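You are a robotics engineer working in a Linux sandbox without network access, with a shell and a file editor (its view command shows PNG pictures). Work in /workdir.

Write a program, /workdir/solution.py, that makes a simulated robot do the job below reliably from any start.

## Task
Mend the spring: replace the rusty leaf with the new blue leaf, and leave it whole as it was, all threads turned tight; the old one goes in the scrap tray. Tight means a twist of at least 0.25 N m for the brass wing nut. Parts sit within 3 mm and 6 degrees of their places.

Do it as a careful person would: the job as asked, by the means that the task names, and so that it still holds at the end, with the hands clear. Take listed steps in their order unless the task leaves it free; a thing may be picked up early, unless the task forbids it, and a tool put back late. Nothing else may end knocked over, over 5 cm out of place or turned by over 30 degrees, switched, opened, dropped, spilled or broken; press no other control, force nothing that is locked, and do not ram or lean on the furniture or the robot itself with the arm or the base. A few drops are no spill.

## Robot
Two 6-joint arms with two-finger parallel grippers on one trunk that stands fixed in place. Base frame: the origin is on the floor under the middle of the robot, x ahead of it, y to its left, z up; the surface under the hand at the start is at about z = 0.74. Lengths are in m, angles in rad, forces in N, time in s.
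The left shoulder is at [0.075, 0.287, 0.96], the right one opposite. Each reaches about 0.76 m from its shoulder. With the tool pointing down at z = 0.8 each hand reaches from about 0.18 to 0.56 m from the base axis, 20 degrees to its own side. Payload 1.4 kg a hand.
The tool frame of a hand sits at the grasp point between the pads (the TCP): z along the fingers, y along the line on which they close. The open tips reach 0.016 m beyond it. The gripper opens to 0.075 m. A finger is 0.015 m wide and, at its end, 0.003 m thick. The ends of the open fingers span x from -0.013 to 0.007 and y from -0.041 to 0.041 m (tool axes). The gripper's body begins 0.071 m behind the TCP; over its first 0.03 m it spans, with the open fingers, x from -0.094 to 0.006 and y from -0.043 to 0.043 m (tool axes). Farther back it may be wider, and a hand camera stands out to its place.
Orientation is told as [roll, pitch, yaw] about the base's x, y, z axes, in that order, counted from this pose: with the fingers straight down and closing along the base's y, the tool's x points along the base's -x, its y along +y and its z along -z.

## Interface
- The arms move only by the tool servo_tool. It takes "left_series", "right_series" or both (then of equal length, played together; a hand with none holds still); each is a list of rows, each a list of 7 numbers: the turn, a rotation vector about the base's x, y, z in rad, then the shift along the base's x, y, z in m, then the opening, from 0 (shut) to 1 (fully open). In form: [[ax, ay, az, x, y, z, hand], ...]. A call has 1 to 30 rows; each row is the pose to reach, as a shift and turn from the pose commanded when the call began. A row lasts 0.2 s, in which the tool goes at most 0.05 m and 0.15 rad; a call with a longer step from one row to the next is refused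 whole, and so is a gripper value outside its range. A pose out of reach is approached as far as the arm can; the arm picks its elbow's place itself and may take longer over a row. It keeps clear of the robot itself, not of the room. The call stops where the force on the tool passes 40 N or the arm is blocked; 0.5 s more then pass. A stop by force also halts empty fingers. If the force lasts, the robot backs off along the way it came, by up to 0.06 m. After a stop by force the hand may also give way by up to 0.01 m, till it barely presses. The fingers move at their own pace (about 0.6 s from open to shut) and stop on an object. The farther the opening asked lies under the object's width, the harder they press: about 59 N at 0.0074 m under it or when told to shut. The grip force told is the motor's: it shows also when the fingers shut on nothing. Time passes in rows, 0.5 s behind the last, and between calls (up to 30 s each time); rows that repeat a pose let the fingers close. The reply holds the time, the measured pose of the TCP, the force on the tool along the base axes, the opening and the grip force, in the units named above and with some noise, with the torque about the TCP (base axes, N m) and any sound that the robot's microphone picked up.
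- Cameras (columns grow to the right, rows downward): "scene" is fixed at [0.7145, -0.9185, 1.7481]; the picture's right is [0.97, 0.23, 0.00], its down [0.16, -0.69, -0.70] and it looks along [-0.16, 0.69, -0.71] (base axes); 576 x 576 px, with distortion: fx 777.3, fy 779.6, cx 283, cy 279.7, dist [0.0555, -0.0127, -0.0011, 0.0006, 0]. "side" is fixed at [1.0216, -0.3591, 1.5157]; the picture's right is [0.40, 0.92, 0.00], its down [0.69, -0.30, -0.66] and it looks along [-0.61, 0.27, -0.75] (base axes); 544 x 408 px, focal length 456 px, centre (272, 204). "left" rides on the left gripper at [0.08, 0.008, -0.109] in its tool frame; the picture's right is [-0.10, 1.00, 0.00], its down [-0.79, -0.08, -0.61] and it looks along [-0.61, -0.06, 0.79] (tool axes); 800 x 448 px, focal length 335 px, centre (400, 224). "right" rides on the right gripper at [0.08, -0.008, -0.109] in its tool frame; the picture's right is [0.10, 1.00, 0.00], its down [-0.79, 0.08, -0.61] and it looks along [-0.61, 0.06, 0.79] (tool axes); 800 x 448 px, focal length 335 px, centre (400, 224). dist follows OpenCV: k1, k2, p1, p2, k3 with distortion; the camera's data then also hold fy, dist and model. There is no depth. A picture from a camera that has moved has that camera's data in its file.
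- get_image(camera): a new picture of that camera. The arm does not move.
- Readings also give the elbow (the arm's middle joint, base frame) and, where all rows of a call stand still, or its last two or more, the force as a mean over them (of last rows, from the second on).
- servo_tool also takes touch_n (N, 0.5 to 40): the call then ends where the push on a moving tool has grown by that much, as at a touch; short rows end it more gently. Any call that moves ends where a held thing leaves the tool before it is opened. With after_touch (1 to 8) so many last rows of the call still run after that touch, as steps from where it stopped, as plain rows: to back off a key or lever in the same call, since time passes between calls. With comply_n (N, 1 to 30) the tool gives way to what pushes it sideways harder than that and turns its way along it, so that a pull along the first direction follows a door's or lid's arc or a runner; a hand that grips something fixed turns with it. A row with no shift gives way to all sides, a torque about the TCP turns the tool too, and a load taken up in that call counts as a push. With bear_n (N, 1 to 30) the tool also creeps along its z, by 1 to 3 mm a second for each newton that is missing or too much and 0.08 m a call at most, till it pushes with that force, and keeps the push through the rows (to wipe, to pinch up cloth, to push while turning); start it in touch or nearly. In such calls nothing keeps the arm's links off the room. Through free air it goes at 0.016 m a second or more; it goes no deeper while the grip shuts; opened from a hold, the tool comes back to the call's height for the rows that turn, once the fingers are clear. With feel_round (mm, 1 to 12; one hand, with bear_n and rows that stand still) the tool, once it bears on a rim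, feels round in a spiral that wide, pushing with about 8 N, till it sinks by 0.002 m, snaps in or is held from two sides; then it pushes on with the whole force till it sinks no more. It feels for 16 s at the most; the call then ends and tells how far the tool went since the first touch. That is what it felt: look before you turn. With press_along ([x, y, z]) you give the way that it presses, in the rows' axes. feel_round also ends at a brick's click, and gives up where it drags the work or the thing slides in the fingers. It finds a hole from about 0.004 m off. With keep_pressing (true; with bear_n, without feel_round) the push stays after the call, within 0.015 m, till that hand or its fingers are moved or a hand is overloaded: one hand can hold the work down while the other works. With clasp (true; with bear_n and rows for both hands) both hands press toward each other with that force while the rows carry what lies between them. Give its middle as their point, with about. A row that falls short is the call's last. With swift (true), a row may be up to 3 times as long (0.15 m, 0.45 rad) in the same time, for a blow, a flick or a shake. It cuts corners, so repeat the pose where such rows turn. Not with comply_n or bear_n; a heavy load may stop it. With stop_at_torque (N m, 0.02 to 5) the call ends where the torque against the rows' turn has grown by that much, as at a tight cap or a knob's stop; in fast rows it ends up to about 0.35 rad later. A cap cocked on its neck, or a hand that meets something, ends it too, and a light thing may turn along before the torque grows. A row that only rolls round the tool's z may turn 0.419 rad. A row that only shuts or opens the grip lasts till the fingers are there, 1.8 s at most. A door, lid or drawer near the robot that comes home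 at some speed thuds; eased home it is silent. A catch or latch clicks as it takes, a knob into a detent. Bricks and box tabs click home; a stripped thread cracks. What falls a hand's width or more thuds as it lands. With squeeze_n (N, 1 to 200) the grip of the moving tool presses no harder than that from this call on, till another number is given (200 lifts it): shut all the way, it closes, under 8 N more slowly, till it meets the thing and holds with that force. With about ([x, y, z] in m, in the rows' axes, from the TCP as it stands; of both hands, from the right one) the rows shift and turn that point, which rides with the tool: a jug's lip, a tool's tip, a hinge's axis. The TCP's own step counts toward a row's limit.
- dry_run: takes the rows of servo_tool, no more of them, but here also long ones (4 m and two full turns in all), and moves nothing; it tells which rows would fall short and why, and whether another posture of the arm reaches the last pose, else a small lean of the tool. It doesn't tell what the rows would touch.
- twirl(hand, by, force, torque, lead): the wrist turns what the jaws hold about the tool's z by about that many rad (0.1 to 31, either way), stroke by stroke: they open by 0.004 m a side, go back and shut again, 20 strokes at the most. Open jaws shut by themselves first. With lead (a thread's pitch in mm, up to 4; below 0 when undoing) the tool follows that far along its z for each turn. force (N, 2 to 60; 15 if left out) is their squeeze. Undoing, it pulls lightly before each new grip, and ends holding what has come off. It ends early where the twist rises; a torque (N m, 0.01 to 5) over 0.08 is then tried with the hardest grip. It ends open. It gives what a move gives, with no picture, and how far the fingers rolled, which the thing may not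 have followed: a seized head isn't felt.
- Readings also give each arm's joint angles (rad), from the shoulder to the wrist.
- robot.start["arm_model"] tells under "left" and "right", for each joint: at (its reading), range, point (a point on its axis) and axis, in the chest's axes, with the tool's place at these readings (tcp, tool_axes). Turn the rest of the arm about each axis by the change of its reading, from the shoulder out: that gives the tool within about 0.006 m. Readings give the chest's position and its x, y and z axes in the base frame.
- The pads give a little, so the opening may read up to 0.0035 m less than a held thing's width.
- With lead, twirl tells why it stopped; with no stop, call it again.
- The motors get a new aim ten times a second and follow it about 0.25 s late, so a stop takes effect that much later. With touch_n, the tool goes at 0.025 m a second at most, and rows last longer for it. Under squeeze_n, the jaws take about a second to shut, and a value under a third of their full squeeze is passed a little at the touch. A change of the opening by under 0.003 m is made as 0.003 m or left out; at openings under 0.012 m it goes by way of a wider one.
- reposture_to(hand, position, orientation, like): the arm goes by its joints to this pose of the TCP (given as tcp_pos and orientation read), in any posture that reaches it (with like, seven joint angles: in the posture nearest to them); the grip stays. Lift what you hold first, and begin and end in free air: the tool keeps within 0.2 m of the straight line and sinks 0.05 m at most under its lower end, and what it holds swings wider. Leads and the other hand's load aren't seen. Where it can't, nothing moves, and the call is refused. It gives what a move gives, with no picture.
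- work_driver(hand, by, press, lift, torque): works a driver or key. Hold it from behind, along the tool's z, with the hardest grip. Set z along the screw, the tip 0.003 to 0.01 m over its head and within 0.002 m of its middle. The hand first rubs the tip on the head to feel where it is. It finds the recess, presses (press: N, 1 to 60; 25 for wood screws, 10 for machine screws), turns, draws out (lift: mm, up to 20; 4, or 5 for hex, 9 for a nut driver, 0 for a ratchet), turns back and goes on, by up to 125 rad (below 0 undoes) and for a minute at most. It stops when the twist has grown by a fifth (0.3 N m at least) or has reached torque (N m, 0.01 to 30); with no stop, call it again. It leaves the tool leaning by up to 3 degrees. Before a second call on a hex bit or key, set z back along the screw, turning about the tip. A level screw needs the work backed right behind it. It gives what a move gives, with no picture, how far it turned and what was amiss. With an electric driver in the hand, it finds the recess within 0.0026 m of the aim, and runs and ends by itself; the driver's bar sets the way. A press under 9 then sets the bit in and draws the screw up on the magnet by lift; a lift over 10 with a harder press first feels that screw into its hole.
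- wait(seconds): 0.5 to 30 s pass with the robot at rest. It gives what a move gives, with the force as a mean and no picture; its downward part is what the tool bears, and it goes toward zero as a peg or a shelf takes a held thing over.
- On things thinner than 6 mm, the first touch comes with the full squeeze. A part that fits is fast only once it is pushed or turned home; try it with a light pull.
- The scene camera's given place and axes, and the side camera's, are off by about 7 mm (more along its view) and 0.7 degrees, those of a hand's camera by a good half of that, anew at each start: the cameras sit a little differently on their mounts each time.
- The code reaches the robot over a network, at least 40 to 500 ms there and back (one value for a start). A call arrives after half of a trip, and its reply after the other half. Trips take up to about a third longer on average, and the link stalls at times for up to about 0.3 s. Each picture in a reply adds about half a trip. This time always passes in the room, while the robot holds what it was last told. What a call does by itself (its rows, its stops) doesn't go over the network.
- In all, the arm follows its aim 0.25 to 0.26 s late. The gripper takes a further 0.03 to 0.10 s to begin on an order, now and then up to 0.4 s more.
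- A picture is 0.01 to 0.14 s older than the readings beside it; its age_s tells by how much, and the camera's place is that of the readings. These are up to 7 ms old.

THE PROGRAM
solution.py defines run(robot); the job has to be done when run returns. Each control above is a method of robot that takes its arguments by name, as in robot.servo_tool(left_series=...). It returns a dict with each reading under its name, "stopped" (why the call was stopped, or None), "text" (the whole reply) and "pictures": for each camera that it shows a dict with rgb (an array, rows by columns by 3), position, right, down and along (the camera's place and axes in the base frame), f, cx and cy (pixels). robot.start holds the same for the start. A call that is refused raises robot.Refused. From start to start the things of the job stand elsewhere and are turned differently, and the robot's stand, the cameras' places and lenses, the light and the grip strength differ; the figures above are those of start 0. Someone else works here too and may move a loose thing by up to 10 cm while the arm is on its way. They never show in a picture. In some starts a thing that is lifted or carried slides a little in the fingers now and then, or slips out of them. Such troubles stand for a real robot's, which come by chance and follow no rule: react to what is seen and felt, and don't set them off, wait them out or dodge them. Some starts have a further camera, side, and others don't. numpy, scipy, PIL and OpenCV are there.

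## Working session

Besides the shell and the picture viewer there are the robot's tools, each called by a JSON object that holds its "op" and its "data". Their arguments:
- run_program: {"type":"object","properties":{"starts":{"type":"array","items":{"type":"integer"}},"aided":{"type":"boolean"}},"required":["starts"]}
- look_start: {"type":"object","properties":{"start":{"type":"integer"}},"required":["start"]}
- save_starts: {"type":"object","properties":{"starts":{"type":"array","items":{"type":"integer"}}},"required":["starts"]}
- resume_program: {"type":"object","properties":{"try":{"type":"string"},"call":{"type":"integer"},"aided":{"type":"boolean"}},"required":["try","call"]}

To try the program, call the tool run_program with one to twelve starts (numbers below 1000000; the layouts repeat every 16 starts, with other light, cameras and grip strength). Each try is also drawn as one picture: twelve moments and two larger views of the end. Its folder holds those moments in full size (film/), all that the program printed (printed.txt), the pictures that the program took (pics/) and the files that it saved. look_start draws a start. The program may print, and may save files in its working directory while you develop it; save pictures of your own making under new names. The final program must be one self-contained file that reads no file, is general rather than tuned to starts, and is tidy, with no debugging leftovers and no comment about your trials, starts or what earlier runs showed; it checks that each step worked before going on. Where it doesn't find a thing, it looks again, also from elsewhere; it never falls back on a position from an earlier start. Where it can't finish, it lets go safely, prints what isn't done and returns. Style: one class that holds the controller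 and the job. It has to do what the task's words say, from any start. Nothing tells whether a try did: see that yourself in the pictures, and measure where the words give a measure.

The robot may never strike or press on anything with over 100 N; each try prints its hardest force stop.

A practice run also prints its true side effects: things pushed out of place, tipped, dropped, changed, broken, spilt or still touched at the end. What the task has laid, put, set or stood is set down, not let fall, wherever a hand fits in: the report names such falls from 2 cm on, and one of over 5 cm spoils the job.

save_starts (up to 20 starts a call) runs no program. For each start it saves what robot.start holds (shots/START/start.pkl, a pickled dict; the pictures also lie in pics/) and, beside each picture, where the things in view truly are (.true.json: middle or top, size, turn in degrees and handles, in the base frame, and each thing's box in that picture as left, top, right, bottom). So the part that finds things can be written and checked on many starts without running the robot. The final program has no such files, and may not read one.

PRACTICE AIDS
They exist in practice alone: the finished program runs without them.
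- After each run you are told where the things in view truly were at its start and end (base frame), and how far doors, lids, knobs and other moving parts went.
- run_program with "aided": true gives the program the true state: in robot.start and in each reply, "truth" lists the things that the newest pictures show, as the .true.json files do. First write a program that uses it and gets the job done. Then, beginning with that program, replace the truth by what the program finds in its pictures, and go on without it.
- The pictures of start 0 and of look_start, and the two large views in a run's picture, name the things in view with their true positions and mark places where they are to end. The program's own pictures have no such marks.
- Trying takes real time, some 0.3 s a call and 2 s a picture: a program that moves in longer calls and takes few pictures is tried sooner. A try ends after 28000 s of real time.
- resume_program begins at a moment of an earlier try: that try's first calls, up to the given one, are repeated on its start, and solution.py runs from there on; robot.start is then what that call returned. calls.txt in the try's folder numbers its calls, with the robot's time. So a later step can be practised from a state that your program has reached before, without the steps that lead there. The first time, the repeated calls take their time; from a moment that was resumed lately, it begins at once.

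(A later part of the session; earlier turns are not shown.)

```bash
cd /workdir; sed -n 300,630p src/d_ctl.py
```

```text
            view = read_picture(picture)
            view.pose = shift(z=-TABLE_HEIGHT) @ view.told
            place, score = spot(view, whole, (450, 0), 450)
            found.append((score * (0.75 if camera in HANDS else 1), place))
        score, place = max(found, key=lambda each: each[0])
        self.base, self.sightings = inv(shift(z=TABLE_HEIGHT) @ place), []
        return score > 0.17

    def look(self, camera, picture=None):
        """Take a picture, and measure the camera's pose by the spring wherever that shows in it."""
        view = read_picture(picture or self.picture(camera))
        view.camera = camera
        if camera in HANDS:
            arm = self.arms[camera]
            self.set_joints(camera, view.told @ inv(arm.told_mount), arm.joints)
            node, pivot = self.node(camera, arm.joints), self.tool(camera)
            view.pose, covariance = pivot @ arm.mount, 2 * self.doubt(node) + spread(1.5, 0.5)
        else:
            pivot, covariance = np.eye(4), spread((20, 20, 12), (0.8, 0.8, 2.5))
            view.pose = self.robot_frame() @ view.told
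        bodies, anchor = self.bodies(view), shift(*pivot[:3, 3])
        world = [name for name in bodies if name not in ("gripper", *(arm.held for arm in self.arms.values()))]
        result = fit(view, bodies, [name for name in world if name in self.parts and self.parts[name].fitted],
                     inv(view.pose) @ anchor, covariance, world)
        view.sure = result.agreement > 0.45 and len(result.points) > 200
        if view.sure:
            correction = anchor @ inv(nudge(np.eye(4), result.step)) @ inv(anchor)
            view.pose = correction @ view.pose
            if camera in HANDS:
                trust = min(len(result.points) / 600, 1) ** 2
                self.learn(node, correction @ pivot, inv(trust * result.information + inv(covariance)))
                view.pose = self.tool(camera) @ arm.mount
        if camera in HANDS and self.sightings:
            shown = np.float32(~cover(view, self.bodies(view).values()))
            self.votes += [plan_view(view, image, (0, 0), AXES[0][-1], CELL, 0).T
                           for image in (shown * view.maps[WOOD], shown)]
        return view

    def measure(self, view, name, covariance, least=0.45):
        """Refine the pose of a part from a picture. Gives how well it matches, or zero if it doesn't show there."""
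        bodies, part = self.bodies(view), self.parts[name]
        result = fit(view, bodies, [name], bodies[name][1], covariance)
        if result.agreement < least or result.score < 0.65:
            return 0.0
        part.pose = part.pose @ nudge(np.eye(4), result.step)
        return result.agreement * result.score

    def measure_lying(self, view, name, reach):
        """Measure a part that lies within about this reach of its pose: flat, or else propped up on something."""
        part = self.parts[name]
        part.pose = level(*part.pose[:2, 3], TRAY_FLOOR * self.in_tray(name), heading(part.pose))[0] @ part.rest
        for height, tilt, least in ((0.3, 0.2, 0.45), (3, 1.5, 0.5), (7, 8, 0.6)):
            covariance = spread((reach / 2, reach / 2, height), (tilt, tilt, 2 + reach / 4))
            match = self.measure(view, name, turned_spread(covariance, part.rest), least)
            if match:
                return match
        return 0.0

    def measure_fitted(self, view, name):
        part = self.parts[name]
        part.pose = nudge(part.home, gap(part.home, part.pose) * part.freedom)
        return any(self.measure(view, name, covariance) for covariance in part.play)

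    def in_tray(self, name):
        part, tray = self.parts[name], self.parts["tray"]
        if part is tray or part.pose is None or tray.pose is None:
            return False
        return (np.abs(carry(inv(tray.pose) @ part.pose, part.shape.corners)[:, :2]) < (156, 51)).all()

    def measure_held(self, hand):
        """Look how the held part sits between the fingers, where it may have slid or tipped."""
        arm, view = self.arms[hand], self.look(hand)
        part = self.parts[arm.held]
        # A picture tells little about distance, so the part is taken to slide across the line of sight.
        for covariance in (spread((2, 0.7, 0.4), (1, 2, 1)), spread((7, 0.7, 2), (1.5, 12, 2))):
            part.pose = arm.grasped
            if self.measure(view, arm.held, turned_spread(covariance, turn("y", 36) @ arm.grasped)):
                if not near(part.pose, arm.grasped, 3, 4):
                    arm.grasped = part.pose
                return view
        raise RuntimeError(f"the {arm.held} is not where it was in the hand")

    def find_loose(self, views, name, middle, radius):
        """Search the table round the middle for a part. Tells whether it was found."""
        part, card = self.parts[name], np.float32(ndimage.binary_erosion(self.card(), iterations=4, border_value=1))

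        def on_card(x, y):
            return pick(card, (np.dstack([y, x]) - AXES[0][0]) / CELL)

        def locate(view, lie, middle, radius):
            vars(part).update(lie, pose=None)
            others = self.bodies(view)
            covers = [others.pop(each) for each in ("gripper", "trunk") if each in others]
            return spot(view, {name: (part.shape, part.rest)}, middle, radius, covers, others.values(), on_card)

        before = dict(vars(part))
        found = [(*locate(view, part.lies[0], middle, radius), view) for view in views]
        for place, score, view in sorted(found, key=lambda each: -each[1]):
            matches = [(0.0, before)]
            for lie in part.lies if score > 0.25 else ():
                part.pose = locate(view, lie, place[:2, 3], 25)[0] @ lie["rest"]
                matches.append((self.measure_lying(view, name, 24 if name == "tray" else 12), dict(vars(part))))
            match, state = max(matches, key=lambda each: each[0])
            vars(part).update(state)
            if match:
                return True
        return False

    def upright(self, name):
        return self.parts[name].rest[2, 2] > 0.9

    def survey_views(self):
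        """Pictures of the whole table: from above the spring, to either side, and then from all cameras."""
        self.park("right")
        views = []
        for pose in (grip((-70, -20, 210), heading(self.base), 10),
                     self.robot_frame() @ grip((290, 270, 990), -75, -15),
                     self.robot_frame() @ grip((270, 380, 990), 100, -15)):
            self.travel("left", pose)
            views.append(self.look("left"))
        self.park("left")
        return views + [self.look(camera) for camera in self.robot.start["pictures"]]

    def take_post(self, tools, costs):
        """Bring a hand to the one of these poses that costs least to look from. Tells which hand, if any."""
        field = overhead(self.obstacles())
        costs = costs + np.array([self.effort(field, hand, tools, 60) + self.arms[hand].parked for hand in HANDS])
        which, best = np.unravel_index(costs.argmin(), costs.shape)
        if np.isinf(costs.min()):
            return None
        self.park(HANDS[1 - which])
        self.arms[HANDS[which]].opening = 60.0
        self.travel(HANDS[which], tools[best])
        return HANDS[which]

    def overlook(self, x, y, bearing):
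        """Pictures of a place on the table from above, if possible facing the bearing."""
        yaws, leans = np.array(list(product(range(0, 360, 15), (-10, 0, 15, 30, 45)))).T
        tools = np.array([grip((x, y, 0), yaw, lean) @ shift(z=-190) for yaw, lean in zip(yaws, leans)])
        hand = self.take_post(tools, np.abs(leans) / 15 - 2 * np.cos(np.radians(yaws - bearing)))
        return [self.look(hand)] if hand else []

    def forget(self, name):
        part = self.parts[name]
        if part.pose is not None:
            part.last_seen, part.pose, part.fitted = part.pose[:2, 3], None, False

    def find(self, name):
        """Make sure that the place of a part is known: look where it was last, and then all over the table."""
        part = self.parts[name]
        searches = [*(partial(self.overlook, *part.last_seen, bearing) for bearing in (90, 210, 330)), self.survey_views,
                    *(partial(self.overlook, x, y, -y) for y in (-90, 90) for x in (-330, -110, 110, 330))]
        while part.pose is None:
            require(searches, f"the {name} is nowhere to be seen")
            views = searches.pop(0)()
            if views and not self.find_loose(views, name, (0, -50), 430) and part.home is not None:
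                part.pose = part.home
                part.fitted = self.measure_fitted(views[0], name)
                part.pose = part.pose if part.fitted else None

    # ------------------------------------------------------------ planning

    def table(self):
        """For each cell of the plan, whether it is known to be table top: bare, or under a known thing."""
        wood, shown = (ndimage.uniform_filter(votes, 3) for votes in self.votes)
        top = (wood > 0.45 * shown) & (shown > 0.2)
        for name, part in self.parts.items():
            if part.pose is not None and all(arm.held != name for arm in self.arms.values()):
                cells = (carry(part.pose, part.shape.corners)[:, 1::-1] - AXES[0][0]) / CELL
                outline = cv2.convexHull(cells.round().astype(np.int32))
                top |= ndimage.binary_dilation(cv2.fillConvexPoly(np.zeros(top.shape), outline, 1), iterations=3)
        regions = ndimage.label(ndimage.binary_opening(ndimage.binary_closing(top, iterations=2), iterations=3))[0]
        return ndimage.binary_fill_holes(regions == regions[len(regions) // 2, len(regions) // 2])

    def card(self):
        """The cells behind the spring where no table top shows: there the instruction card stands, leaning back."""
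        return ~self.table() & (AXES[1] >= 48)

    def obstacles(self, without=None, spots=False):
        """The field of distances to all but one part, and if asked to the spots kept for the others."""
        field = np.full([len(axis) for axis in AXES], AMPLE, np.float32)
        card = self.card()
        card = (ndimage.distance_transform_edt(~card) - ndimage.distance_transform_edt(card)) * CELL
        for k in np.flatnonzero(AXES[2] < 280):
            back = int(0.45 * k)
            field[:, back:, k] = np.minimum(card[:, :card.shape[1] - back], AMPLE)
        stamp(field, TRUNK, self.robot_frame())
        for name, part in self.parts.items():
            for pose in (part.pose, part.spot if spots else None):
                if pose is not None and name != without:
                    stamp(field, part.shape, pose)
        return field

    def effort(self, field, hand, tools, opening, way_out=None):
        """What each tool pose costs in strain and crowding, coming from above; infinite where it can't be had."""
        arm, robot, points = self.arms[hand], inv(self.robot_frame()), hand_points(hand, opening)
        ends = [tools] if way_out is None else [tools, way_out @ tools]
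        cost = np.max([strain(arm, robot @ shift(z=35) @ tools, 1.0),
                       *(strain(arm, robot @ end, self.daring) for end in ends)], 0)
        body = points[points[:, 2] < -60]
        able = np.isfinite(cost)
        cost[able] += np.where((tools[able, 2, :3] @ body.T).min(1) + tools[able, 2, 3] > 6, 0, np.inf)
        for end in ends:
            able = np.isfinite(cost)
            cost[able] += crowding(clearance(field, end[able], points), 2 - 2 * self.daring, 16) / len(ends)
        return cost

    def ways(self, name, few, many, grips=None):
        """For each hand and grip: the effort of carrying the part between the best of few poses and each of many."""
        part, field = self.parts[name], overhead(self.obstacles(name))

        def effort(hand, pinched, poses):
            on_spring = poses[:, 2, 3].min() > 60
            cost = np.full(len(poses), np.inf if on_spring and hand not in part.fitters else 0.0)
            if not on_spring:
                cost += crowding(clearance(field, shift(z=10) @ poses, part.shape.points), 5, 10)
            able = np.isfinite(cost)
            cost[able] = self.effort(field, hand, poses[able] @ pinched, part.opening,
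                                     part.way_out if on_spring else None)
            return cost

        for hand, (cost, pinched) in grips or [(hand, each) for hand in HANDS for each in part.grips]:
            cost += 0 if grips else effort(hand, pinched, few).min()
            if np.isfinite(cost) and len(many):
                yield hand, pinched, cost + effort(hand, pinched, many)

    def onward(self, name, poses, goals):
        """The least effort of carrying the part from each of the poses to one of the goals."""
        return np.min([np.full(len(poses), np.inf), *(costs for _, _, costs in self.ways(name, goals, poses))], 0)

    def choose(self, name, goals, costs=0.0, start=None):
        """The hand, the grip and the goal for carrying the part with the least effort, if it can be done."""
        grips = [(hand, (0.0, inv(self.parts[name].pose))) for hand, arm in self.arms.items() if arm.held == name]
        start = self.place_of(name) if start is None else start
        plans = [((costs + efforts).min(), hand, pinched, goals[(costs + efforts).argmin()])
                 for hand, pinched, efforts in self.ways(name, start[None], goals, grips)]
        cost, *plan = min(plans, key=lambda each: each[0], default=(np.inf,))
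        return plan if np.isfinite(cost) else None

    def resting(self, name, poses):
        """What it costs to leave the part at each pose, so near the table's edge."""
        margins = np.float32(ndimage.distance_transform_edt(self.table()) * CELL)[..., None]
        return crowding(clearance(margins, poses, self.parts[name].shape.corners), 5, 20)

    def clear_spots(self, name, rest):
        """A sample of the places where there is room for the part to rest so, and their costs."""
        part = self.parts[name]
        x, y, yaw = np.meshgrid(np.arange(-420, 421, 14), np.arange(-252, 253, 12), np.arange(0, 360, 15))
        spots = level(x, y, 0, yaw) @ rest
        costs = norm(spots[:, :2, 3] - self.place_of(name)[:2, 3], axis=1) / 120 + self.resting(name, spots)
        spots, costs = spots[np.isfinite(costs)], costs[np.isfinite(costs)]
        costs += crowding(clearance(overhead(self.obstacles(name, True)), spots, part.shape.points), 12, AMPLE)
        spots, costs = spots[np.isfinite(costs)], costs[np.isfinite(costs)]
        few = np.random.default_rng(0).permutation(len(spots))[:3000]
        return spots[few], costs[few]

    def free_spots(self, name):
        """Places on the table to lay the part, and their costs: those from which it gets on easily cost less."""
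        spots, costs = self.clear_spots(name, self.parts[name].rest)
        return spots, costs + np.minimum(self.onward(name, spots, self.destinations(name)), 100)

    def destinations(self, name):
        """The poses at which a part may end; a nut that has tipped over first has to get back on its foot."""
        part = self.parts[name]
        if not self.upright(name):
            spots, costs = self.clear_spots(name, tipped_nut(NUT_RIGHTS_ITSELF))
            return spots[costs < costs.min() + 3]
        if name == "rusty leaf":
            x, y, yaw = np.meshgrid((-14, 0, 14), (-10, 0, 10), (-4, 0, 4, 176, 180, 184))
            return self.parts["tray"].pose @ level(x, y, TRAY_FLOOR, yaw) @ part.rest
        if name == "nut":
            return level(0, 0, BOLT_TOP, self.strokes.high + np.array([0, 180]))
        return part.home @ level(0, 0, 0, (0, 180) if "leaf" in name else 0)

    def plan_strokes(self):
        """Choose the hand, its lean and the half turn over which it works the nut."""
        nut, field, yaws, plans = self.parts["nut"], overhead(self.obstacles("nut")), np.arange(-270, 271, 5), []
        for hand in HANDS:
            for lean in (10, 15, 20, 25):
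                costs = self.effort(field, hand, level(0, 0, 92, yaws) @ pinch(NUT_HUB, 0, lean), nut.opening)
                worst = ndimage.maximum_filter1d(costs, 37, mode="constant", cval=np.inf)
                plans.append((worst.min() + abs(lean - 15) / 10, hand, lean, yaws[worst.argmin()]))
        cost, hand, lean, middle = min(plans)
        require(np.isfinite(cost), "there is no room to turn the nut")
        self.strokes = SimpleNamespace(hand=hand, grip=pinch(NUT_HUB, 0, lean), low=middle - 90, high=middle + 90)
        nut.fitters, nut.lies[0]["grips"][:] = [hand], [(0.0, pinch(NUT_HUB, yaw, lean)) for yaw in (0, 180)]

    def drag_grips(self, name, field):
        """Cost, hand and grip for each way to pinch a lying part; the hand tilts away from what stands close by."""
        part, tilts = self.parts[name], np.array([0, -5, 5, -9, 9, -13, 13])
        opening = part.width + DRAG_PLAY
        heights = np.maximum(3 + 3.5 * self.daring, opening / 2 * np.abs(np.sin(np.radians(tilts))))
        for hand, (point, yaw), lean in product(HANDS, part.handles, (-15, 0, 15, 30, 40)):
            grips = inv(part.rest) @ [pinch((*point, height), yaw, lean, tilt) for tilt, height in zip(tilts, heights)]
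            costs = self.effort(field, hand, part.pose @ grips, opening) + np.abs(tilts) / 3
            if np.isfinite(costs.min()):
                yield costs.min() + abs(lean) / 30 + norm(point) / 50, hand, grips[costs.argmin()]

    def plan_drag(self, name):
        """The hand, the grip and the way for sliding a part toward where it can be picked up."""
        part, field = self.parts[name], self.obstacles(name)
        x, y, yaw = np.meshgrid(*[np.arange(-200, 201, 10)] * 2, np.arange(-90, 91, 5), indexing="ij")
        poses = level(x + part.pose[0, 3], y + part.pose[1, 3], 0, yaw + heading(part.pose)) @ part.rest
        start = len(poses) // 2
        # The part rides over the base plate, so only what stands higher than that is in its way.
        room = clearance(field[..., 3:9].min(2, keepdims=True), poses, part.shape.points)
        steps = 0.5 + crowding(room, min(2, room[start] - 1), 14)
        table_edge = AXES[1][self.table().any(0).argmax()] + 5
        steps[(poses[:, 1, :3] @ part.shape.corners.T).min(1) + poses[:, 1, 3] < table_edge] = np.inf
        field, ends = overhead(field), np.full(len(poses), np.inf)
        some = np.flatnonzero(np.isfinite(steps) & ((x % 20 == 0) & (y % 20 == 0) & (yaw % 10 == 0)).ravel())
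        ends[some] = crowding(clearance(field, poses[some], part.shape.points), 12, AMPLE)
        ends[some] += self.resting(name, poses[some])
        some = np.flatnonzero(np.isfinite(ends))
        ends[some] += self.onward(name, poses[some], self.destinations(name))
        to_go = np.minimum(ends, flood(ends.reshape(x.shape), steps.reshape(x.shape)).ravel() + 10)
        plans = []
        for cost, hand, pinched in sorted(self.drag_grips(name, field), key=lambda each: each[0])[:16]:
            costs = np.where(np.isfinite(to_go), steps, np.inf)
            tools = shift(z=DRAG_LIFT) @ poses[np.isfinite(costs)] @ pinched
            costs[np.isfinite(costs)] += self.effort(field, hand, tools, part.width + DRAG_PLAY)
            sums = flood(np.where((x == 0) & (y == 0) & (yaw == 0), 0, np.inf), 0.15 * costs.reshape(x.shape))
            totals = cost / 3 + sums.ravel() + to_go
            if totals.min() < totals[start]:
                way = trace_back(sums, np.unravel_index(totals.argmin(), x.shape))
                plans.append((totals.min(), hand, pinched, poses[np.ravel_multi_index(way.T, x.shape)]))
        return min(plans, key=lambda plan: plan[0], default=[None])[1:]
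```

```bash
cd /workdir; cat src/e_job.py
```

```text
    # ------------------------------------------------------------ handling

    def sight(self, hand, name, reach):
        """Measure a part that is not in a hand, and search round its place if it has been moved."""
        view, part = self.look(hand), self.parts[name]
        if part.fitted:
            seen = self.measure_fitted(view, name)
        else:
            before = part.pose
            seen = self.measure_lying(view, name, reach) and near(before, part.pose, reach + 2, 90)
            seen = seen or self.find_loose([view], name, before[:2, 3], 140)
        if not seen:
            self.forget(name)
        require(seen, f"the {name} is not where it was")

    def give_up(self, name):
        """Where there is no way to take a part, it is looked for anew at the next try."""
        self.forget(name)
        require(False, f"no hand can get at the {name}")

    def grasp(self, name, plan, opening=None):
        """Take hold of a part. plan() gives the hand, the grip and its purpose, and is asked again if the part moved."""
        part = self.parts[name]
        for _ in range(5):
            self.find(name)
            hand, pinched, purpose = plan() or self.give_up(name)
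            arm, planned = self.arms[hand], part.pose
            self.park(*(other for other in HANDS if other != hand))
            arm.opening = arm.let_go = opening or part.opening
            self.travel(hand, shift(z=24 if part.fitted else 70) @ part.pose @ pinched, 4.0 if part.fitted else 12.0)
            self.sight(hand, name, 30)
            if not part.fitted and near(part.pose, planned, 10, 8):
                self.move(hand, shift(z=24) @ part.pose @ pinched, tolerance=4.0)
                self.sight(hand, name, 6)
            if near(part.pose, planned, 10, 25 if name == "nut" else 8):
                break
        else:
            require(False, f"the {name} doesn't stay in its place")
        if opening:
            self.move(hand, shift(z=20) @ part.pose @ pinched, tolerance=(1.5, 1.5, 3))
        self.move(hand, part.pose @ pinched, tolerance=(2, 2, 1.2), stride=8.0)
        self.set_opening(hand, 0)
        # The jaws centre the part between them; along their faces it stays as it lay.
        part.pose = nudge(inv(pinched), gap(inv(pinched), inv(self.tool(hand)) @ part.pose) * (1, 0, 1, 0, 1, 0))
        arm.held, arm.grasped = name, part.pose
        if not self.holding(hand):
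            self.take_readings(self.robot.wait(seconds=1.0))
        require(self.holding(hand), f"the {name} is not well between the fingers")
        return hand, purpose

    def holding(self, hand):
        arm = self.arms[hand]
        return abs(arm.width - self.parts[arm.held].width) < 2.5

    def release(self, hand):
        arm = self.arms[hand]
        part = self.parts[arm.held]
        part.pose, arm.held, arm.load = self.place_of(arm.held), None, 0.0
        self.set_opening(hand, arm.let_go)

    def rise(self, hand, height=35.0):
        self.move(hand, shift(z=height) @ self.tool(hand), stride=10.0)

    def aim_held(self, hand, pose):
        """The tool's pose that puts the held part at this pose."""
        return pose @ inv(self.parts[self.arms[hand].held].pose)

    def lift_out(self, hand):
        """Draw the held part out of the spring, or lift it off the table."""
        arm = self.arms[hand]
        part = self.parts[arm.held]
        arm.load = part.weight
        self.move(hand, (part.way_out if part.fitted else shift(z=35)) @ self.tool(hand), stride=5.0)
        part.fitted = False

    def creep(self, hand, goal, along, step, aside=(0, 0), sway=0.0):
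        """Inch the held part along a line to the goal. Tells whether it got there.

        After each step the hand steers back to the line, or sways round it, and where the part sticks it
        pushes a little harder.
        """
        arm, aim = self.arms[hand], self.aim_held(hand, goal)
        across, sag, behind = np.array([(1, 0, 0), np.cross(along, (1, 0, 0))]), arm.sag, 0.0
        left = wanted = gap(self.tool(hand), aim)[:3] @ along
        for k in range(30):
            if left < 1 or behind > 9 + 2 * step:
                break
            wanted = max(min(left - step, wanted), 0)
            offset = aside + sway * k * np.array([np.cos(2.4 * k), np.sin(2.4 * k)])
            self.press(hand, shift(*(offset @ across - wanted * along)) @ aim)
            self.take_up(hand)
            left = gap(self.tool(hand), aim)[:3] @ along
            behind += left - wanted
        arm.sag, arm.lead = sag, np.clip(arm.lead + arm.sag - sag, -JOINT_FRICTION, JOINT_FRICTION)
        return left < 1

    def seek(self, hand, mouth, along, depth):
        """Bring the held part to where it meets a hole or the bolt, and feel it in by this depth."""
        arm, part = self.arms[hand], self.parts[self.arms[hand].held]
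        for aside in AIMS:
            self.move(hand, self.aim_held(hand, shift(*-5 * along) @ mouth), tolerance=2.5, stride=6.0)
            self.measure_held(hand)
            in_hand = part.pose
            self.creep(hand, shift(*-0.5 * along) @ mouth, along, 4, aside)
            sunk = self.creep(hand, shift(*(depth + 2) * along) @ mouth, along, 1.5, aside, 0.13)
            self.press(hand, self.tool(hand))
            camera, place = self.measure_held(hand).pose, self.place_of(arm.held)
            off, ray = gap(mouth, place)[:3], gap(camera, place)[:3]
            if sunk and off @ along > depth and norm(np.cross(off, along)) < 4:
                part.pose, part.fitted = in_hand, True
                return
            if abs(off @ along) < depth:
                # The touch tells how far the part is from the camera.
                place = shift(*-ray * np.clip(off @ along, -2, 2) / (ray @ along)) @ place
                arm.grasped = part.pose = inv(self.tool(hand)) @ place
        require(False, f"the {arm.held} doesn't go in")

    def set_down(self, hand, goal):
        """Lower the held part till the support bears it, let go, and see that it stays."""
        arm, name = self.arms[hand], self.arms[hand].held
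        self.creep(hand, shift(z=3) @ goal, DOWN, 6, sway=0.1)
        require(self.place_of(name)[2, 3] < goal[2, 3] + 16, f"the {name} doesn't come down")
        arm.load = 0.0
        self.press(hand, self.aim_held(hand, shift(z=-2) @ goal))
        self.release(hand)
        self.rise(hand)
        self.sight(hand, name, 10)

    def lay(self, hand, goal):
        self.travel(hand, self.aim_held(hand, shift(z=25) @ goal))
        self.measure_held(hand)
        self.set_down(hand, goal)

    def drag(self, name):
        part = self.parts[name]
        if part.fitted:
            self.give_up(name)
        hand, way = self.grasp(name, partial(self.plan_drag, name), part.width + DRAG_PLAY)
        arm = self.arms[hand]
        arm.load = part.weight * 125 / (125 + norm(part.pose[:3, 3]))
        self.move(hand, *(self.aim_held(hand, shift(z=DRAG_LIFT) @ pose) for pose in way), stride=8.0)
        self.set_down(hand, way[-1])

    def free(self, name):
        """Slide a leaf out from under what keeps it from being lifted."""
        for _ in range(6):
            self.find(name)
            if self.choose(name, self.destinations(name)) or self.choose(name, *self.free_spots(name)):
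                return
            self.drag(name)
        require(False, f"the {name} can't be got free")

    def plan_pick(self, name, goals, costs=0.0):
        """As choose, with a deeper grip where the part lies on the table."""
        part, plan = self.parts[name], self.choose(name, goals, costs)
        if plan and not part.fitted and "leaf" in name:
            plan[1] = shift(z=5.7 - min(9, part.rest[2, 3] - 2.5)) @ plan[1]
        return plan

    def plan_aside(self, name):
        spot = self.parts[name].spot
        return (spot is not None and self.plan_pick(name, spot[None])) or self.plan_pick(name, *self.free_spots(name))

    def put_aside(self, name):
        hand, goal = self.grasp(name, partial(self.plan_aside, name))
        self.lift_out(hand)
        self.lay(hand, goal)
        self.parts[name].spot = None

    def fetch(self, name):
        """Pick a part up with a grip that gets it to its destination, by way of other places if need be."""
        for _ in range(6):
            self.find(name)
            if self.choose(name, self.destinations(name)):
                hand, goal = self.grasp(name, lambda: self.plan_pick(name, self.destinations(name)))
                self.lift_out(hand)
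                if self.upright(name):
                    return hand, goal
                self.lay(hand, goal)
            elif self.plan_aside(name):
                self.put_aside(name)
            else:
                self.drag(name)
        require(False, f"the {name} can't be brought to its place")

    # ------------------------------------------------------------ the nut

    def on_nut(self, yaw, height):
        return shift(z=height) @ turn("z", yaw) @ self.strokes.grip

    def sweep(self, start, end, height):
        """Tool poses that turn the nut from one yaw to another and follow its thread."""
        yaws = np.linspace(start, end, int(abs(end - start) / 7) + 2)[1:]
        return [self.on_nut(yaw, height + (yaw - start) / 360 * NUT_PITCH) for yaw in yaws]

    def grip_nut(self, begin, sense):
        """Grip the nut's hub across its wings, as near to the yaw begin as they allow. Gives the yaw and the height."""
        nut = self.parts["nut"]

        def plan():
            yaw = begin + sense * max((sense * (heading(nut.pose) - begin) + 25) % 180 - 25, 0)
            return self.strokes.hand, inv(nut.pose) @ self.on_nut(yaw, nut.pose[2, 3]), yaw

        return self.grasp("nut", plan)[1], self.place_of("nut")[2, 3]

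    def unscrew(self):
        hand, nut = self.strokes.hand, self.parts["nut"]
        for _ in range(24):
            self.find("nut")
            if not nut.fitted:
                return
            yaw, height = self.grip_nut(self.strokes.low, 1)
            self.press(hand, *self.sweep(yaw, self.strokes.high, height + 1), stride=30.0)
            if height > 97:
                self.press(hand, self.on_nut(self.strokes.high, height + 25))
                if self.place_of("nut")[2, 3] > height + 12:
                    self.lift_out(hand)
                    self.measure_held(hand)
                    self.lay(hand, self.plan_aside("nut")[2])
                    nut.spot = None
                    return
                self.press(hand, self.on_nut(self.strokes.high, height))
            self.release(hand)
            nut.pose[2, 3] = height + NUT_PITCH / 2
        require(False, "the nut doesn't come off")

    def twist(self, hand):
        """The torque with which the resting hand turns the nut clockwise."""
        self.take_readings(self.robot.wait(seconds=0.5))
        return self.reply[hand + "_moment"][2]

    def screw_on(self):
        hand, nut, low = self.strokes.hand, self.parts["nut"], self.strokes.low
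        for _ in range(30):
            self.find("nut")
            if nut.fitted:
                yaw, height = self.grip_nut(self.strokes.high, -1)
            else:
                self.fetch("nut")
                goal = level(0, 0, BOLT_TOP, heading(self.on_nut(self.strokes.high, 0) @ nut.pose))[0]
                self.travel(hand, self.aim_held(hand, shift(z=20) @ goal))
                self.seek(hand, goal, DOWN, 3.2)
                yaw, height = self.strokes.high, 96
            stop = self.drive(hand, *self.sweep(yaw, low, height - 1), stop_at_torque=0.35)
            require(self.holding(hand), "the nut has slipped out")
            if stop and self.tighten(hand):
                return
            self.release(hand)
            nut.pose[2, 3] = max(height - NUT_PITCH / 2, 92)
        require(False, "the nut doesn't get tight")

    def tighten(self, hand):
        """Turn the seated nut on in small steps. Tells whether it got tight before the stroke ran out."""
        low, height = self.strokes.low, self.place_of("nut")[2, 3]
        reached, twist = low + (heading(self.tool(hand) @ inv(self.strokes.grip)) - low + 90) % 360 - 90, 0
        for yaw in np.arange(reached - 4, low - 16, -4):
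            self.press(hand, self.on_nut(yaw, height - 1))
            twist = self.twist(hand)
            if twist > NUT_TIGHT:
                break
        if twist < 0.7 * NUT_TIGHT:
            return False
        self.press(hand, self.tool(hand))
        self.release(hand)
        self.rise(hand)
        self.sight(hand, "nut", 0)
        require(self.parts["nut"].pose[2, 3] < 93.5, "the nut jams above its seat")
        return True

    # ------------------------------------------------------------ the job

    def survey(self):
        pictures = self.robot.start["pictures"]
        for hand in HANDS:
            self.calibrate_mount(hand, pictures[hand])
        require(self.find_stand(pictures), "the spring is nowhere to be seen")
        for hand in HANDS:
            self.look(hand, pictures[hand])
        views = self.survey_views()
        require(views[0].sure, "the spring is not where it seemed to be")
        for name in ("blue leaf", "tray"):
            self.find_loose(views, name, (0, -50), 430)
            self.find(name)

    def make_room(self):
        """Get the blue leaf to where it can be lifted, and keep a spot for each part that comes off."""
        self.free("blue leaf")
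        self.plan_strokes()
        for name in ("rusty leaf", "short leaf", "nut", "left pin", "right pin"):
            if name != "rusty leaf" or not self.choose(name, self.destinations(name)):
                self.parts[name].spot = (self.choose(name, *self.free_spots(name)) or [None])[-1]

    def take_off(self, name):
        self.find(name)
        if self.parts[name].fitted:
            self.put_aside(name)

    def scrap(self):
        name, tray = "rusty leaf", self.parts["tray"]
        self.find(name)
        if self.in_tray(name):
            return
        hand, goal = self.fetch(name)
        inside = inv(tray.pose) @ goal
        self.travel(hand, self.aim_held(hand, shift(z=45) @ goal))
        view = self.measure_held(hand)
        if not self.measure_lying(view, "tray", 10):
            require(self.find_loose([view], "tray", tray.pose[:2, 3], 140), "the tray is not where it was")
        self.move(hand, self.aim_held(hand, shift(z=35) @ tray.pose @ inside))
        self.set_down(hand, tray.pose @ inside)
        require(self.in_tray(name), "the rusty leaf is not in the tray")

    def stack(self, name):
        hand, goal = self.fetch(name)
        part, mouth = self.parts[name], shift(z=BOLT_TOP + LEAF_THICKNESS - goal[2, 3]) @ goal
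        # Over the bolt the leaf hides the spring from the camera, so the hand first looks from beside it.
        self.travel(hand, self.aim_held(hand, shift(y=-55, z=15) @ mouth))
        self.measure_held(hand)
        self.seek(hand, mouth, DOWN, 5)
        self.set_down(hand, goal)
        require(near(part.pose, goal, 4, 3), f"the {name} doesn't sit in its place")

    def push_home(self, hand):
        """Push a pin that is in the near hole on through the far one, at other angles if it misses that."""
        name = self.arms[hand].held
        home = self.parts[name].home
        for pitch, yaw in 2 * AIMS[2:]:
            goal = shift(home[0, 3], -20, PIN_HOLE_Z) @ turn("x", pitch) @ turn("z", yaw) @ shift(y=PIN_HOME_Y + 20)
            self.creep(hand, shift(y=-12) @ goal, INWARD, 7)
            self.creep(hand, goal, INWARD, 3, sway=0.13)
            self.press(hand, self.aim_held(hand, goal), push=8 * INWARD)
            if self.place_of(name)[1, 3] > PIN_HOME_Y - 2.5:
                break
            self.press(hand, self.aim_held(hand, shift(y=-16) @ goal))
        self.press(hand, self.aim_held(hand, home), push=3 * INWARD)
        self.release(hand)
        self.rise(hand)

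    def inspect_pin(self, name):
        """Look at a pin from along the spring, where it shows how far it is in."""
        yaws, leans = np.array(list(product(range(-60, 241, 15), (0, 12, 25, 35)))).T
        tools = np.array([shift(self.parts[name].home[0, 3], -30, 145) @ turn("z", yaw)
                          @ grip((-25 - 1.7 * lean, 0, 0), 0, lean) for yaw, lean in zip(yaws, leans)])
        hand = self.take_post(tools, 8 * np.sin(np.radians(yaws)) ** 2 + leans / 30)
        require(hand, f"no camera can get a view of the {name}")
        self.sight(hand, name, 0)

    def insert(self, name):
        part = self.parts[name]
        mouth = shift(part.home[0, 3], PIN_MOUTH_Y, PIN_HOLE_Z)
        for _ in range(3):
            self.find(name)
            if part.fitted:
                hand = self.grasp(name, partial(self.choose, name, part.home[None], start=part.home))[0]
            else:
                hand = self.fetch(name)[0]
                self.travel(hand, self.aim_held(hand, shift(y=-14) @ mouth))
                self.seek(hand, mouth, INWARD, 7)
            self.push_home(hand)
            self.inspect_pin(name)
            if near(part.pose, part.home, 1.8, 4.5):
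                return
        require(near(part.pose, part.home, 2.8, 45), f"the {name} is not home")

    def steps(self):
        return [("look the bench over", self.survey),
                ("make room", self.make_room),
                ("take out the left pin", partial(self.take_off, "left pin")),
                ("take out the right pin", partial(self.take_off, "right pin")),
                ("take off the nut", self.unscrew),
                ("take off the short leaf", partial(self.take_off, "short leaf")),
                ("put the rusty leaf in the tray", self.scrap),
                ("put on the blue leaf", partial(self.stack, "blue leaf")),
                ("put on the short leaf", partial(self.stack, "short leaf")),
                ("screw the nut tight", self.screw_on),
                ("put in the left pin", partial(self.insert, "left pin")),
                ("put in the right pin", partial(self.insert, "right pin")),
                ("move the hands clear", partial(self.park, *HANDS))]

    def recover(self):
        """After a trouble, leave both hands empty and clear of the work."""
        self.take_readings(self.robot.wait(seconds=1.0))
        for hand, arm in self.arms.items():
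            if arm.held:
                name, part = arm.held, self.parts[arm.held]
                if self.holding(hand) and not part.fitted:
                    self.rise(hand, 15)
                    goal = self.plan_aside(name)[2]
                    self.travel(hand, self.aim_held(hand, shift(z=35) @ goal))
                    self.set_down(hand, goal)
                    continue
                self.release(hand)
                if not part.fitted:
                    self.forget(name)
            if not arm.parked and self.sightings and self.tool(hand)[2, 3] < 150:
                self.drive(hand, shift(z=35) @ self.tool(hand), stride=10.0)

    def let_go(self):
        """Lower whatever is still in a hand onto what lies below it, and open."""
        for hand, arm in self.arms.items():
            if arm.held:
                self.drive(hand, shift(z=-self.place_of(arm.held)[2, 3]) @ self.tool(hand), stride=4.0, touch_n=6)
                self.release(hand)
                self.rise(hand)

    def attempt(self, action):
        try:
            action()
        except Exception as trouble:
            print("Trouble:", trouble)
            return False
        return True

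    def mend(self):
        """Do the steps in their order, and try each a few times."""
        steps, troubles = self.steps(), 0
        while steps and troubles < 12:
            self.daring = min(troubles // 2, 1)
            if self.attempt(steps[0][1]):
                steps, troubles = steps[1:], 0
            else:
                troubles += 1
                if not any(self.attempt(self.recover) for _ in range(2)):
                    self.attempt(self.let_go)
        if steps:
            self.attempt(partial(self.park, *HANDS))
            print("Not done:", "; ".join(title for title, _ in steps))
        else:
            print("The spring is mended.")


def run(robot):
    SpringMender(robot).mend()
```

```bash
cd /workdir; cat dev/h.py dev/k.py dev/off.py dev/lg.sh dev/jl.py dev/use.sh dev/ed.py dev/mont.py
```

```text
"""dev harness: loads src, logs fits and moves"""
import sys,pickle,json,time,os,glob
sys.path.insert(0,'/workdir/dev')
SRC=''.join(open(f).read() for f in sorted(glob.glob('/workdir/src/*.py')))
open('/tmp/all_src.py','w').write(SRC)
exec(compile(SRC,'/tmp/all_src.py','exec'))
np.set_printoptions(precision=2,suppress=True,linewidth=200)
def fmt(P):
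    return '(%.1f %.1f %.1f | %s)'%(*P[:3,3],' '.join('%.1f'%a for a in Rotation.from_matrix(P[:3,:3]).as_euler('xyz',True)))
def fg(g): return '[%.1f %.1f %.1f | %.2f %.2f %.2f]'%(*g[:3],*np.degrees(g[3:]))
_print=print;QUIET=[True]
def print(*a,**k):
    if QUIET[0]:
        with open('log.txt','a') as f: _print(*a,file=f)
    else: _print(*a,**k)
FITS=[];_fit=fit
def fit(view,bodies,names,anchor,cov,riders=()):
    t=time.time();r=_fit(view,bodies,names,anchor,cov,riders);
    print('    fit',getattr(view,'tag',''),names[0],'n',len(r.points),'score %.2f agree %.2f'%(r.score,r.agreement),fg(r.step),'%.1fs'%(time.time()-t))
    if hasattr(view,'tag'):
        if not hasattr(view,'ov'): view.ov=cv2.resize((255*(view.rgb[:,:,::-1]/255.)**.8).astype(np.uint8),None,fx=2,fy=2,interpolation=cv2.INTER_CUBIC)
        for q in project(view,r.points): cv2.circle(view.ov,tuple(int(v*16) for v in (q+.5)*2-.5),14,(0,255,255) if 'stand' in names else (255,0,255),-1,cv2.LINE_AA,4)
        cv2.imwrite('ov_%s.jpg'%view.tag,view.ov,[1,88])
    return r
_rp=read_picture;TAG=[None]
def read_picture(p):
    v=_rp(p)
    if TAG[0]: v.tag=TAG[0];TAG[0]=None
    return v
class Spy:
    def __init__(s,r,n=0): s._r=r;s.start=r.start;s.Refused=getattr(r,'Refused',Exception);s.n=n;s.log=[]
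    def __getattr__(s,name):
        f=getattr(s._r,name)
        def g(**k):
            s.n+=1;r=f(**k);s.log.append((s.n,name,k,{a:b for a,b in r.items() if a not in('pictures','arm_model')}));s.last=r;return r
        return g
class Dev(SpringMender):
    verbose=True
    def look(s,camera,picture=None):
        TAG[0]='%03d_%s'%(s.robot.n+(picture is None),camera);return super().look(camera,picture)
    def truth(s):
        T=s.robot.last.get('truth',[]) if hasattr(s.robot,'last') else []
        return T
    def learn(s,node,true_pose,cov):
        if not hasattr(s,'allsight'): s.allsight=[]
        s.allsight.append(node);node.call=s.robot.n;super().learn(node,true_pose,cov)
    def measure(s,view,name,cov,*a):
        if QUIET[0] and hasattr(view,'tag'): pickle.dump(({k:v for k,v in vars(view).items() if k not in('maps','shade','ov')},s.bodies(view),name,cov),open('m_%s_%s.pkl'%(view.tag,name.replace(' ','')),'wb'))
        r=super().measure(view,name,cov,*a);print('    meas',name,'%.2f'%r,fmt(s.place_of(name)),('in hand '+fmt(s.parts[name].pose)) if any(a.held==name for a in s.arms.values()) else '');return r
    def drive(s,hand,*goals,**k):
        r=super().drive(hand,*goals,**k)
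        if s.verbose or r: print('  #%d t%.0f %s -> (%.0f %.0f %.0f) off'%(s.robot.n,s.reply['time'],hand[0],*goals[-1][:3,3]),fg(gap(goals[-1],s.tool(hand))),'F',(s.base[:3,:3]@s.reply[hand+'_force']).round(0),'M',(s.base[:3,:3]@s.reply[hand+'_moment']).round(2),'w %.1f'%s.arms[hand].width,r or '','SHORT' if s.fell_short() else '')
        return r
    def set_opening(s,hand,o):
        super().set_opening(hand,o);w=s.arms[hand].width;print('  #%d open %s %.0f -> %.1f f %.0f'%(s.robot.n,hand,o,w,s.reply[hand+'_grasp_force']));return w
    def checkpoint(s,name):
        print('== checkpoint',name,'call',s.robot.n)
        pickle.dump((s.robot.n,{k:v for k,v in s.__dict__.items() if k!='robot'}),open('cp_%s.pkl'%name,'wb'))
    @classmethod
    def restore(cls,robot,path):
        n,d=pickle.load(open(path,'rb'));s=cls.__new__(cls);s.__dict__.update(d);s.robot=Spy(robot,n)
        fresh=SpringMender(type('R',(),{'start':pickle.load(open('/workdir/shots/0/start.pkl','rb'))}))
        for k,p in fresh.parts.items():
            for a in ('pose','fitted','spot','last_seen'): setattr(p,a,getattr(s.parts[k],a,getattr(p,a)))
            if k=='nut' and hasattr(s,'strokes'):
                p.grips[:]=s.parts[k].lies[0]['grips'] if hasattr(s.parts[k],'lies') else s.parts[k].grips;p.fitters=[s.strokes.hand]
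                if hasattr(s.parts[k],'lies'): vars(p).update(min(p.lies,key=lambda l:norm(l['rest']-s.parts[k].rest)))
        s.parts=fresh.parts
        for k,v in fresh.__dict__.items(): s.__dict__.setdefault(k,v)
        for h in HANDS:
            for k,v in vars(fresh.arms[h]).items(): vars(s.arms[h]).setdefault(k,v)
        return s
    def dump(s): pickle.dump((s.robot.log,getattr(s,'allsight',[]),s.base,s.arms),open('log.pkl','wb'))
"""full flow with logs and a checkpoint after each step; resumes from /workdir/dev/from.txt if robot.start is not a true start"""
from h import *
from h import _print
import traceback
class K(Dev):
    first=0
    def steps(s):
        def wrap(k,title,step):
            def go():
                print('=== step',k,title);step();s.checkpoint(str(k+1));_print('%d:#%d'%(k,s.robot.n),end=' ');s.dump()
            return title,go
        return [wrap(k,*e) for k,e in enumerate(super().steps())][s.first:s.last]
    def recover(s):
        super().recover();s.checkpoint('r%d'%s.robot.n)
    drops=None
    def play(s,hand,commands,**o):
        """dev: lets go on purpose now and then, to practise the recovery"""
        arm=s.arms[hand]
        if s.drops is None:
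            a=open('/workdir/dev/drop.txt').read().split();s.chance,s.drops,s.which=float(a[0]),int(a[1]),a[2:]
            s.rng=np.random.default_rng(int(abs(s.base[0,3])*1e4)%100000+s.robot.n+int(time.time()))
        if arm.held and s.upright(arm.held) and s.drops and len(commands)>3 and (not s.which or any(w in arm.held for w in s.which)) and not o:
            P=[s.tool(hand,j)@s.parts[arm.held].pose for j in commands]
            if norm(P[-1][:3,3]-s.place_of(arm.held)[:3,3])>28 and max(p[2,3] for p in P)>32 and s.rng.random()<s.chance:
                ok=[i for i in range(1,min(len(P),14)) if P[i][2,3]>28 and not(s.parts[arm.held].fitted and 'pin' in arm.held and P[i][1,3]>-95)]
                if ok:
                    r=s.rng.choice(ok);s.drops-=1
                    stop=super().play(hand,commands[:r+1])
                    if stop: return stop
                    print('  #%d DROP'%s.robot.n,arm.held,fmt(s.place_of(arm.held)));_print('[#%d DROP %s at %s]'%(s.robot.n,arm.held,s.place_of(arm.held)[:3,3].round()),end=' ')
                    arm.opening=s.parts[arm.held].width+7;super().play(hand,commands[r:r+3]);arm.aim=arm.joints
                    return 'dropped'
        return super().play(hand,commands,**o)
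    def attempt(s,action):
        def go():
            try: action()
            except Exception as e:
                print('!! #%d'%s.robot.n,traceback.format_exc());_print('[#%d %s]'%(s.robot.n,str(e)[:90]),end=' ');raise
        return super().attempt(go)
def run(robot):
    t=time.time()
    if robot.start['time']>1:
        L=[l.split() for l in open('/workdir/dev/from.txt') if l.strip()]
        def miss(l):
            r=pickle.load(open(l[0],'rb'))[1]['reply'];return sum(norm(np.subtract(r[h+'_tcp_pos'],robot.start[h+'_tcp_pos'])) for h in HANDS)+1e-4*abs(r['time']-robot.start['time'])
        path,first,*last=min(L,key=miss)
        s=K.restore(robot,path);s.drops=None;s.first=int(first);s.last=int(last[0]) if last else 99
    else: s=K(Spy(robot));s.last=99
    try: s.mend()
    finally: s.dump();_print('t=%.0f real=%.0f'%(s.reply['time'],time.time()-t))
from h import *
QUIET[0]=False
class NoRobot:
    start={}
def load(L,name='survey'):
    n=96+L if L>=4 else 112+L
    f=glob.glob('/workdir/runs/0[12]?_start%d/cp_%s.pkl'%(n,name))[0]
    s=Dev.restore(NoRobot(),f);fresh=SpringMender(type('R',(),{'start':pickle.load(open('/workdir/shots/%d/start.pkl'%L,'rb'))}))
    for k,p in fresh.parts.items(): p.pose=s.parts[k].pose
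    s.parts=fresh.parts
    for k,v in fresh.__dict__.items(): s.__dict__.setdefault(k,v)
    return s
def px(p): return np.c_[(p[:,0]+520)*.5,(380-p[:,1])*.5]
def plan(s,extra=()):
    t=s.table();f=s.obstacles()
    im=np.zeros(t.shape+(3,),np.uint8)+60;im[t]=(170,200,220);im[f[:,:,25]<1]=(120,120,120)
    im=cv2.resize(im.transpose(1,0,2)[::-1],None,fx=2,fy=2,interpolation=cv2.INTER_NEAREST)[70:70+370].copy()
    col={'stand':(0,120,0),'rusty leaf':(0,80,180),'short leaf':(0,0,0),'blue leaf':(255,60,0),'nut':(0,180,220),'left pin':(0,0,255),'right pin':(0,0,255),'tray':(255,255,255)}
    for n,p in s.parts.items():
        for P,th in((p.pose,-1),(p.spot,1)):
            if P is not None: cv2.drawContours(im,[cv2.convexHull(px(carry(P,p.shape.corners)).astype(np.int32))],0,col[n],th)
    for pts,c in extra: cv2.drawContours(im,[cv2.convexHull(px(pts).astype(np.int32))],0,c,1)
    return im
def stored(f):
    v,b,name,cov=pickle.load(open(f,'rb'));v=SimpleNamespace(**v);v.maps=material_maps(v.rgb);v.shade=np.sqrt(v.rgb.astype(np.float32)+4)*16;del v.tag
    return v,b,name,cov
# lg.sh RUN FROM TO : log between two calls, compact
awk -v a=$2 -v b=$3 '/^  #/{n=substr($1,2)+0} /^    fit [0-9]/{n=substr($2,1,3)+0; if(length($2)>9&&substr($2,4,1)!="_")n=substr($2,1,4)+0} n>=a&&n<=b' /workdir/runs/$1/log.txt | grep "^  #\|^    fit\|^    meas\|^Trouble\|^===\|^  plan" | sed 's/^ *//;s/_left//;s/  */ /g;s/score /s/;s/agree /a/;s/ [0-9.]*s$//;s/ t[0-9]* / /;s/ M \[[^]]*\]//;s/\([0-9]\)\.\([] ]\)/\1\2/g;s/ | [-0-9. ]*\] F/] F/' | cut -c1-${4:-130}
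import pickle,sys,numpy as np
np.set_printoptions(precision=2,suppress=True,linewidth=200)
log=pickle.load(open('/workdir/runs/%s/log.pkl'%sys.argv[1],'rb'))[0] if 0 else None
sys.path.insert(0,'/workdir/dev')
from h import *
from h import _print
log=pickle.load(open('/workdir/runs/%s/log.pkl'%sys.argv[1],'rb'))[0]
for n,name,k,r in log:
    if int(sys.argv[2])<=n<=int(sys.argv[3]) and name!='get_image':
        h='left' if 'left_series' in k else 'right'
        extra=[l for l in r['text'].split('\n') if not l.startswith(('left_','right_','chest','time'))]
        _print(n,'t%.0f'%r['time'],h,len(k.get(h+'_series',[])),np.array(r[h+'_joint angles']),np.array(r[h+'_tcp_pos']),' | '.join(extra)[:300])
printf "import sys\nsys.path.insert(0,'/workdir/dev')\nfrom $1 import run\n" > /workdir/solution.py
def sub(f,*pairs):
    p='/workdir/src/'+f;s=open(p).read()
    for a,b in zip(pairs[::2],pairs[1::2]):
        assert s.count(a)==1,(s.count(a),a)
        s=s.replace(a,b)
    open(p,'w').write(s)
import cv2,sys,numpy as np
def mont(files,out,cols=2,scale=1.0,crop=None):
    import os
    ims=[]
    if os.path.exists(out): os.remove(out)
    files=[f for f in files if not isinstance(f,str) or os.path.exists(f)]
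    for f in files:
        im=cv2.imread(f) if isinstance(f,str) else f
        if crop: im=im[crop[1]:crop[3],crop[0]:crop[2]]
        im=cv2.resize(im,None,fx=scale,fy=scale,interpolation=cv2.INTER_CUBIC if scale>=1 else cv2.INTER_AREA)
        if isinstance(f,str): cv2.putText(im,f.split('/')[-1][:-4],(5,18),0,.6,(0,255,255),2)
        ims.append(im)
    h=max(i.shape[0] for i in ims);w=max(i.shape[1] for i in ims)
    rows=-(-len(ims)//cols); C=np.zeros((h*rows,w*cols,3),np.uint8)
    for k,i in enumerate(ims): C[k//cols*h:k//cols*h+i.shape[0],k%cols*w:k%cols*w+i.shape[1]]=i
    cv2.imwrite(out,C)
if __name__=='__main__':
    a=sys.argv[1:]; crop=None
    if ',' in a[3]: crop=[int(x) for x in a.pop(3).split(',')]
    mont(a[3:],'/workdir/view/'+a[0]+'.png',int(a[1]),float(a[2]),crop)
```

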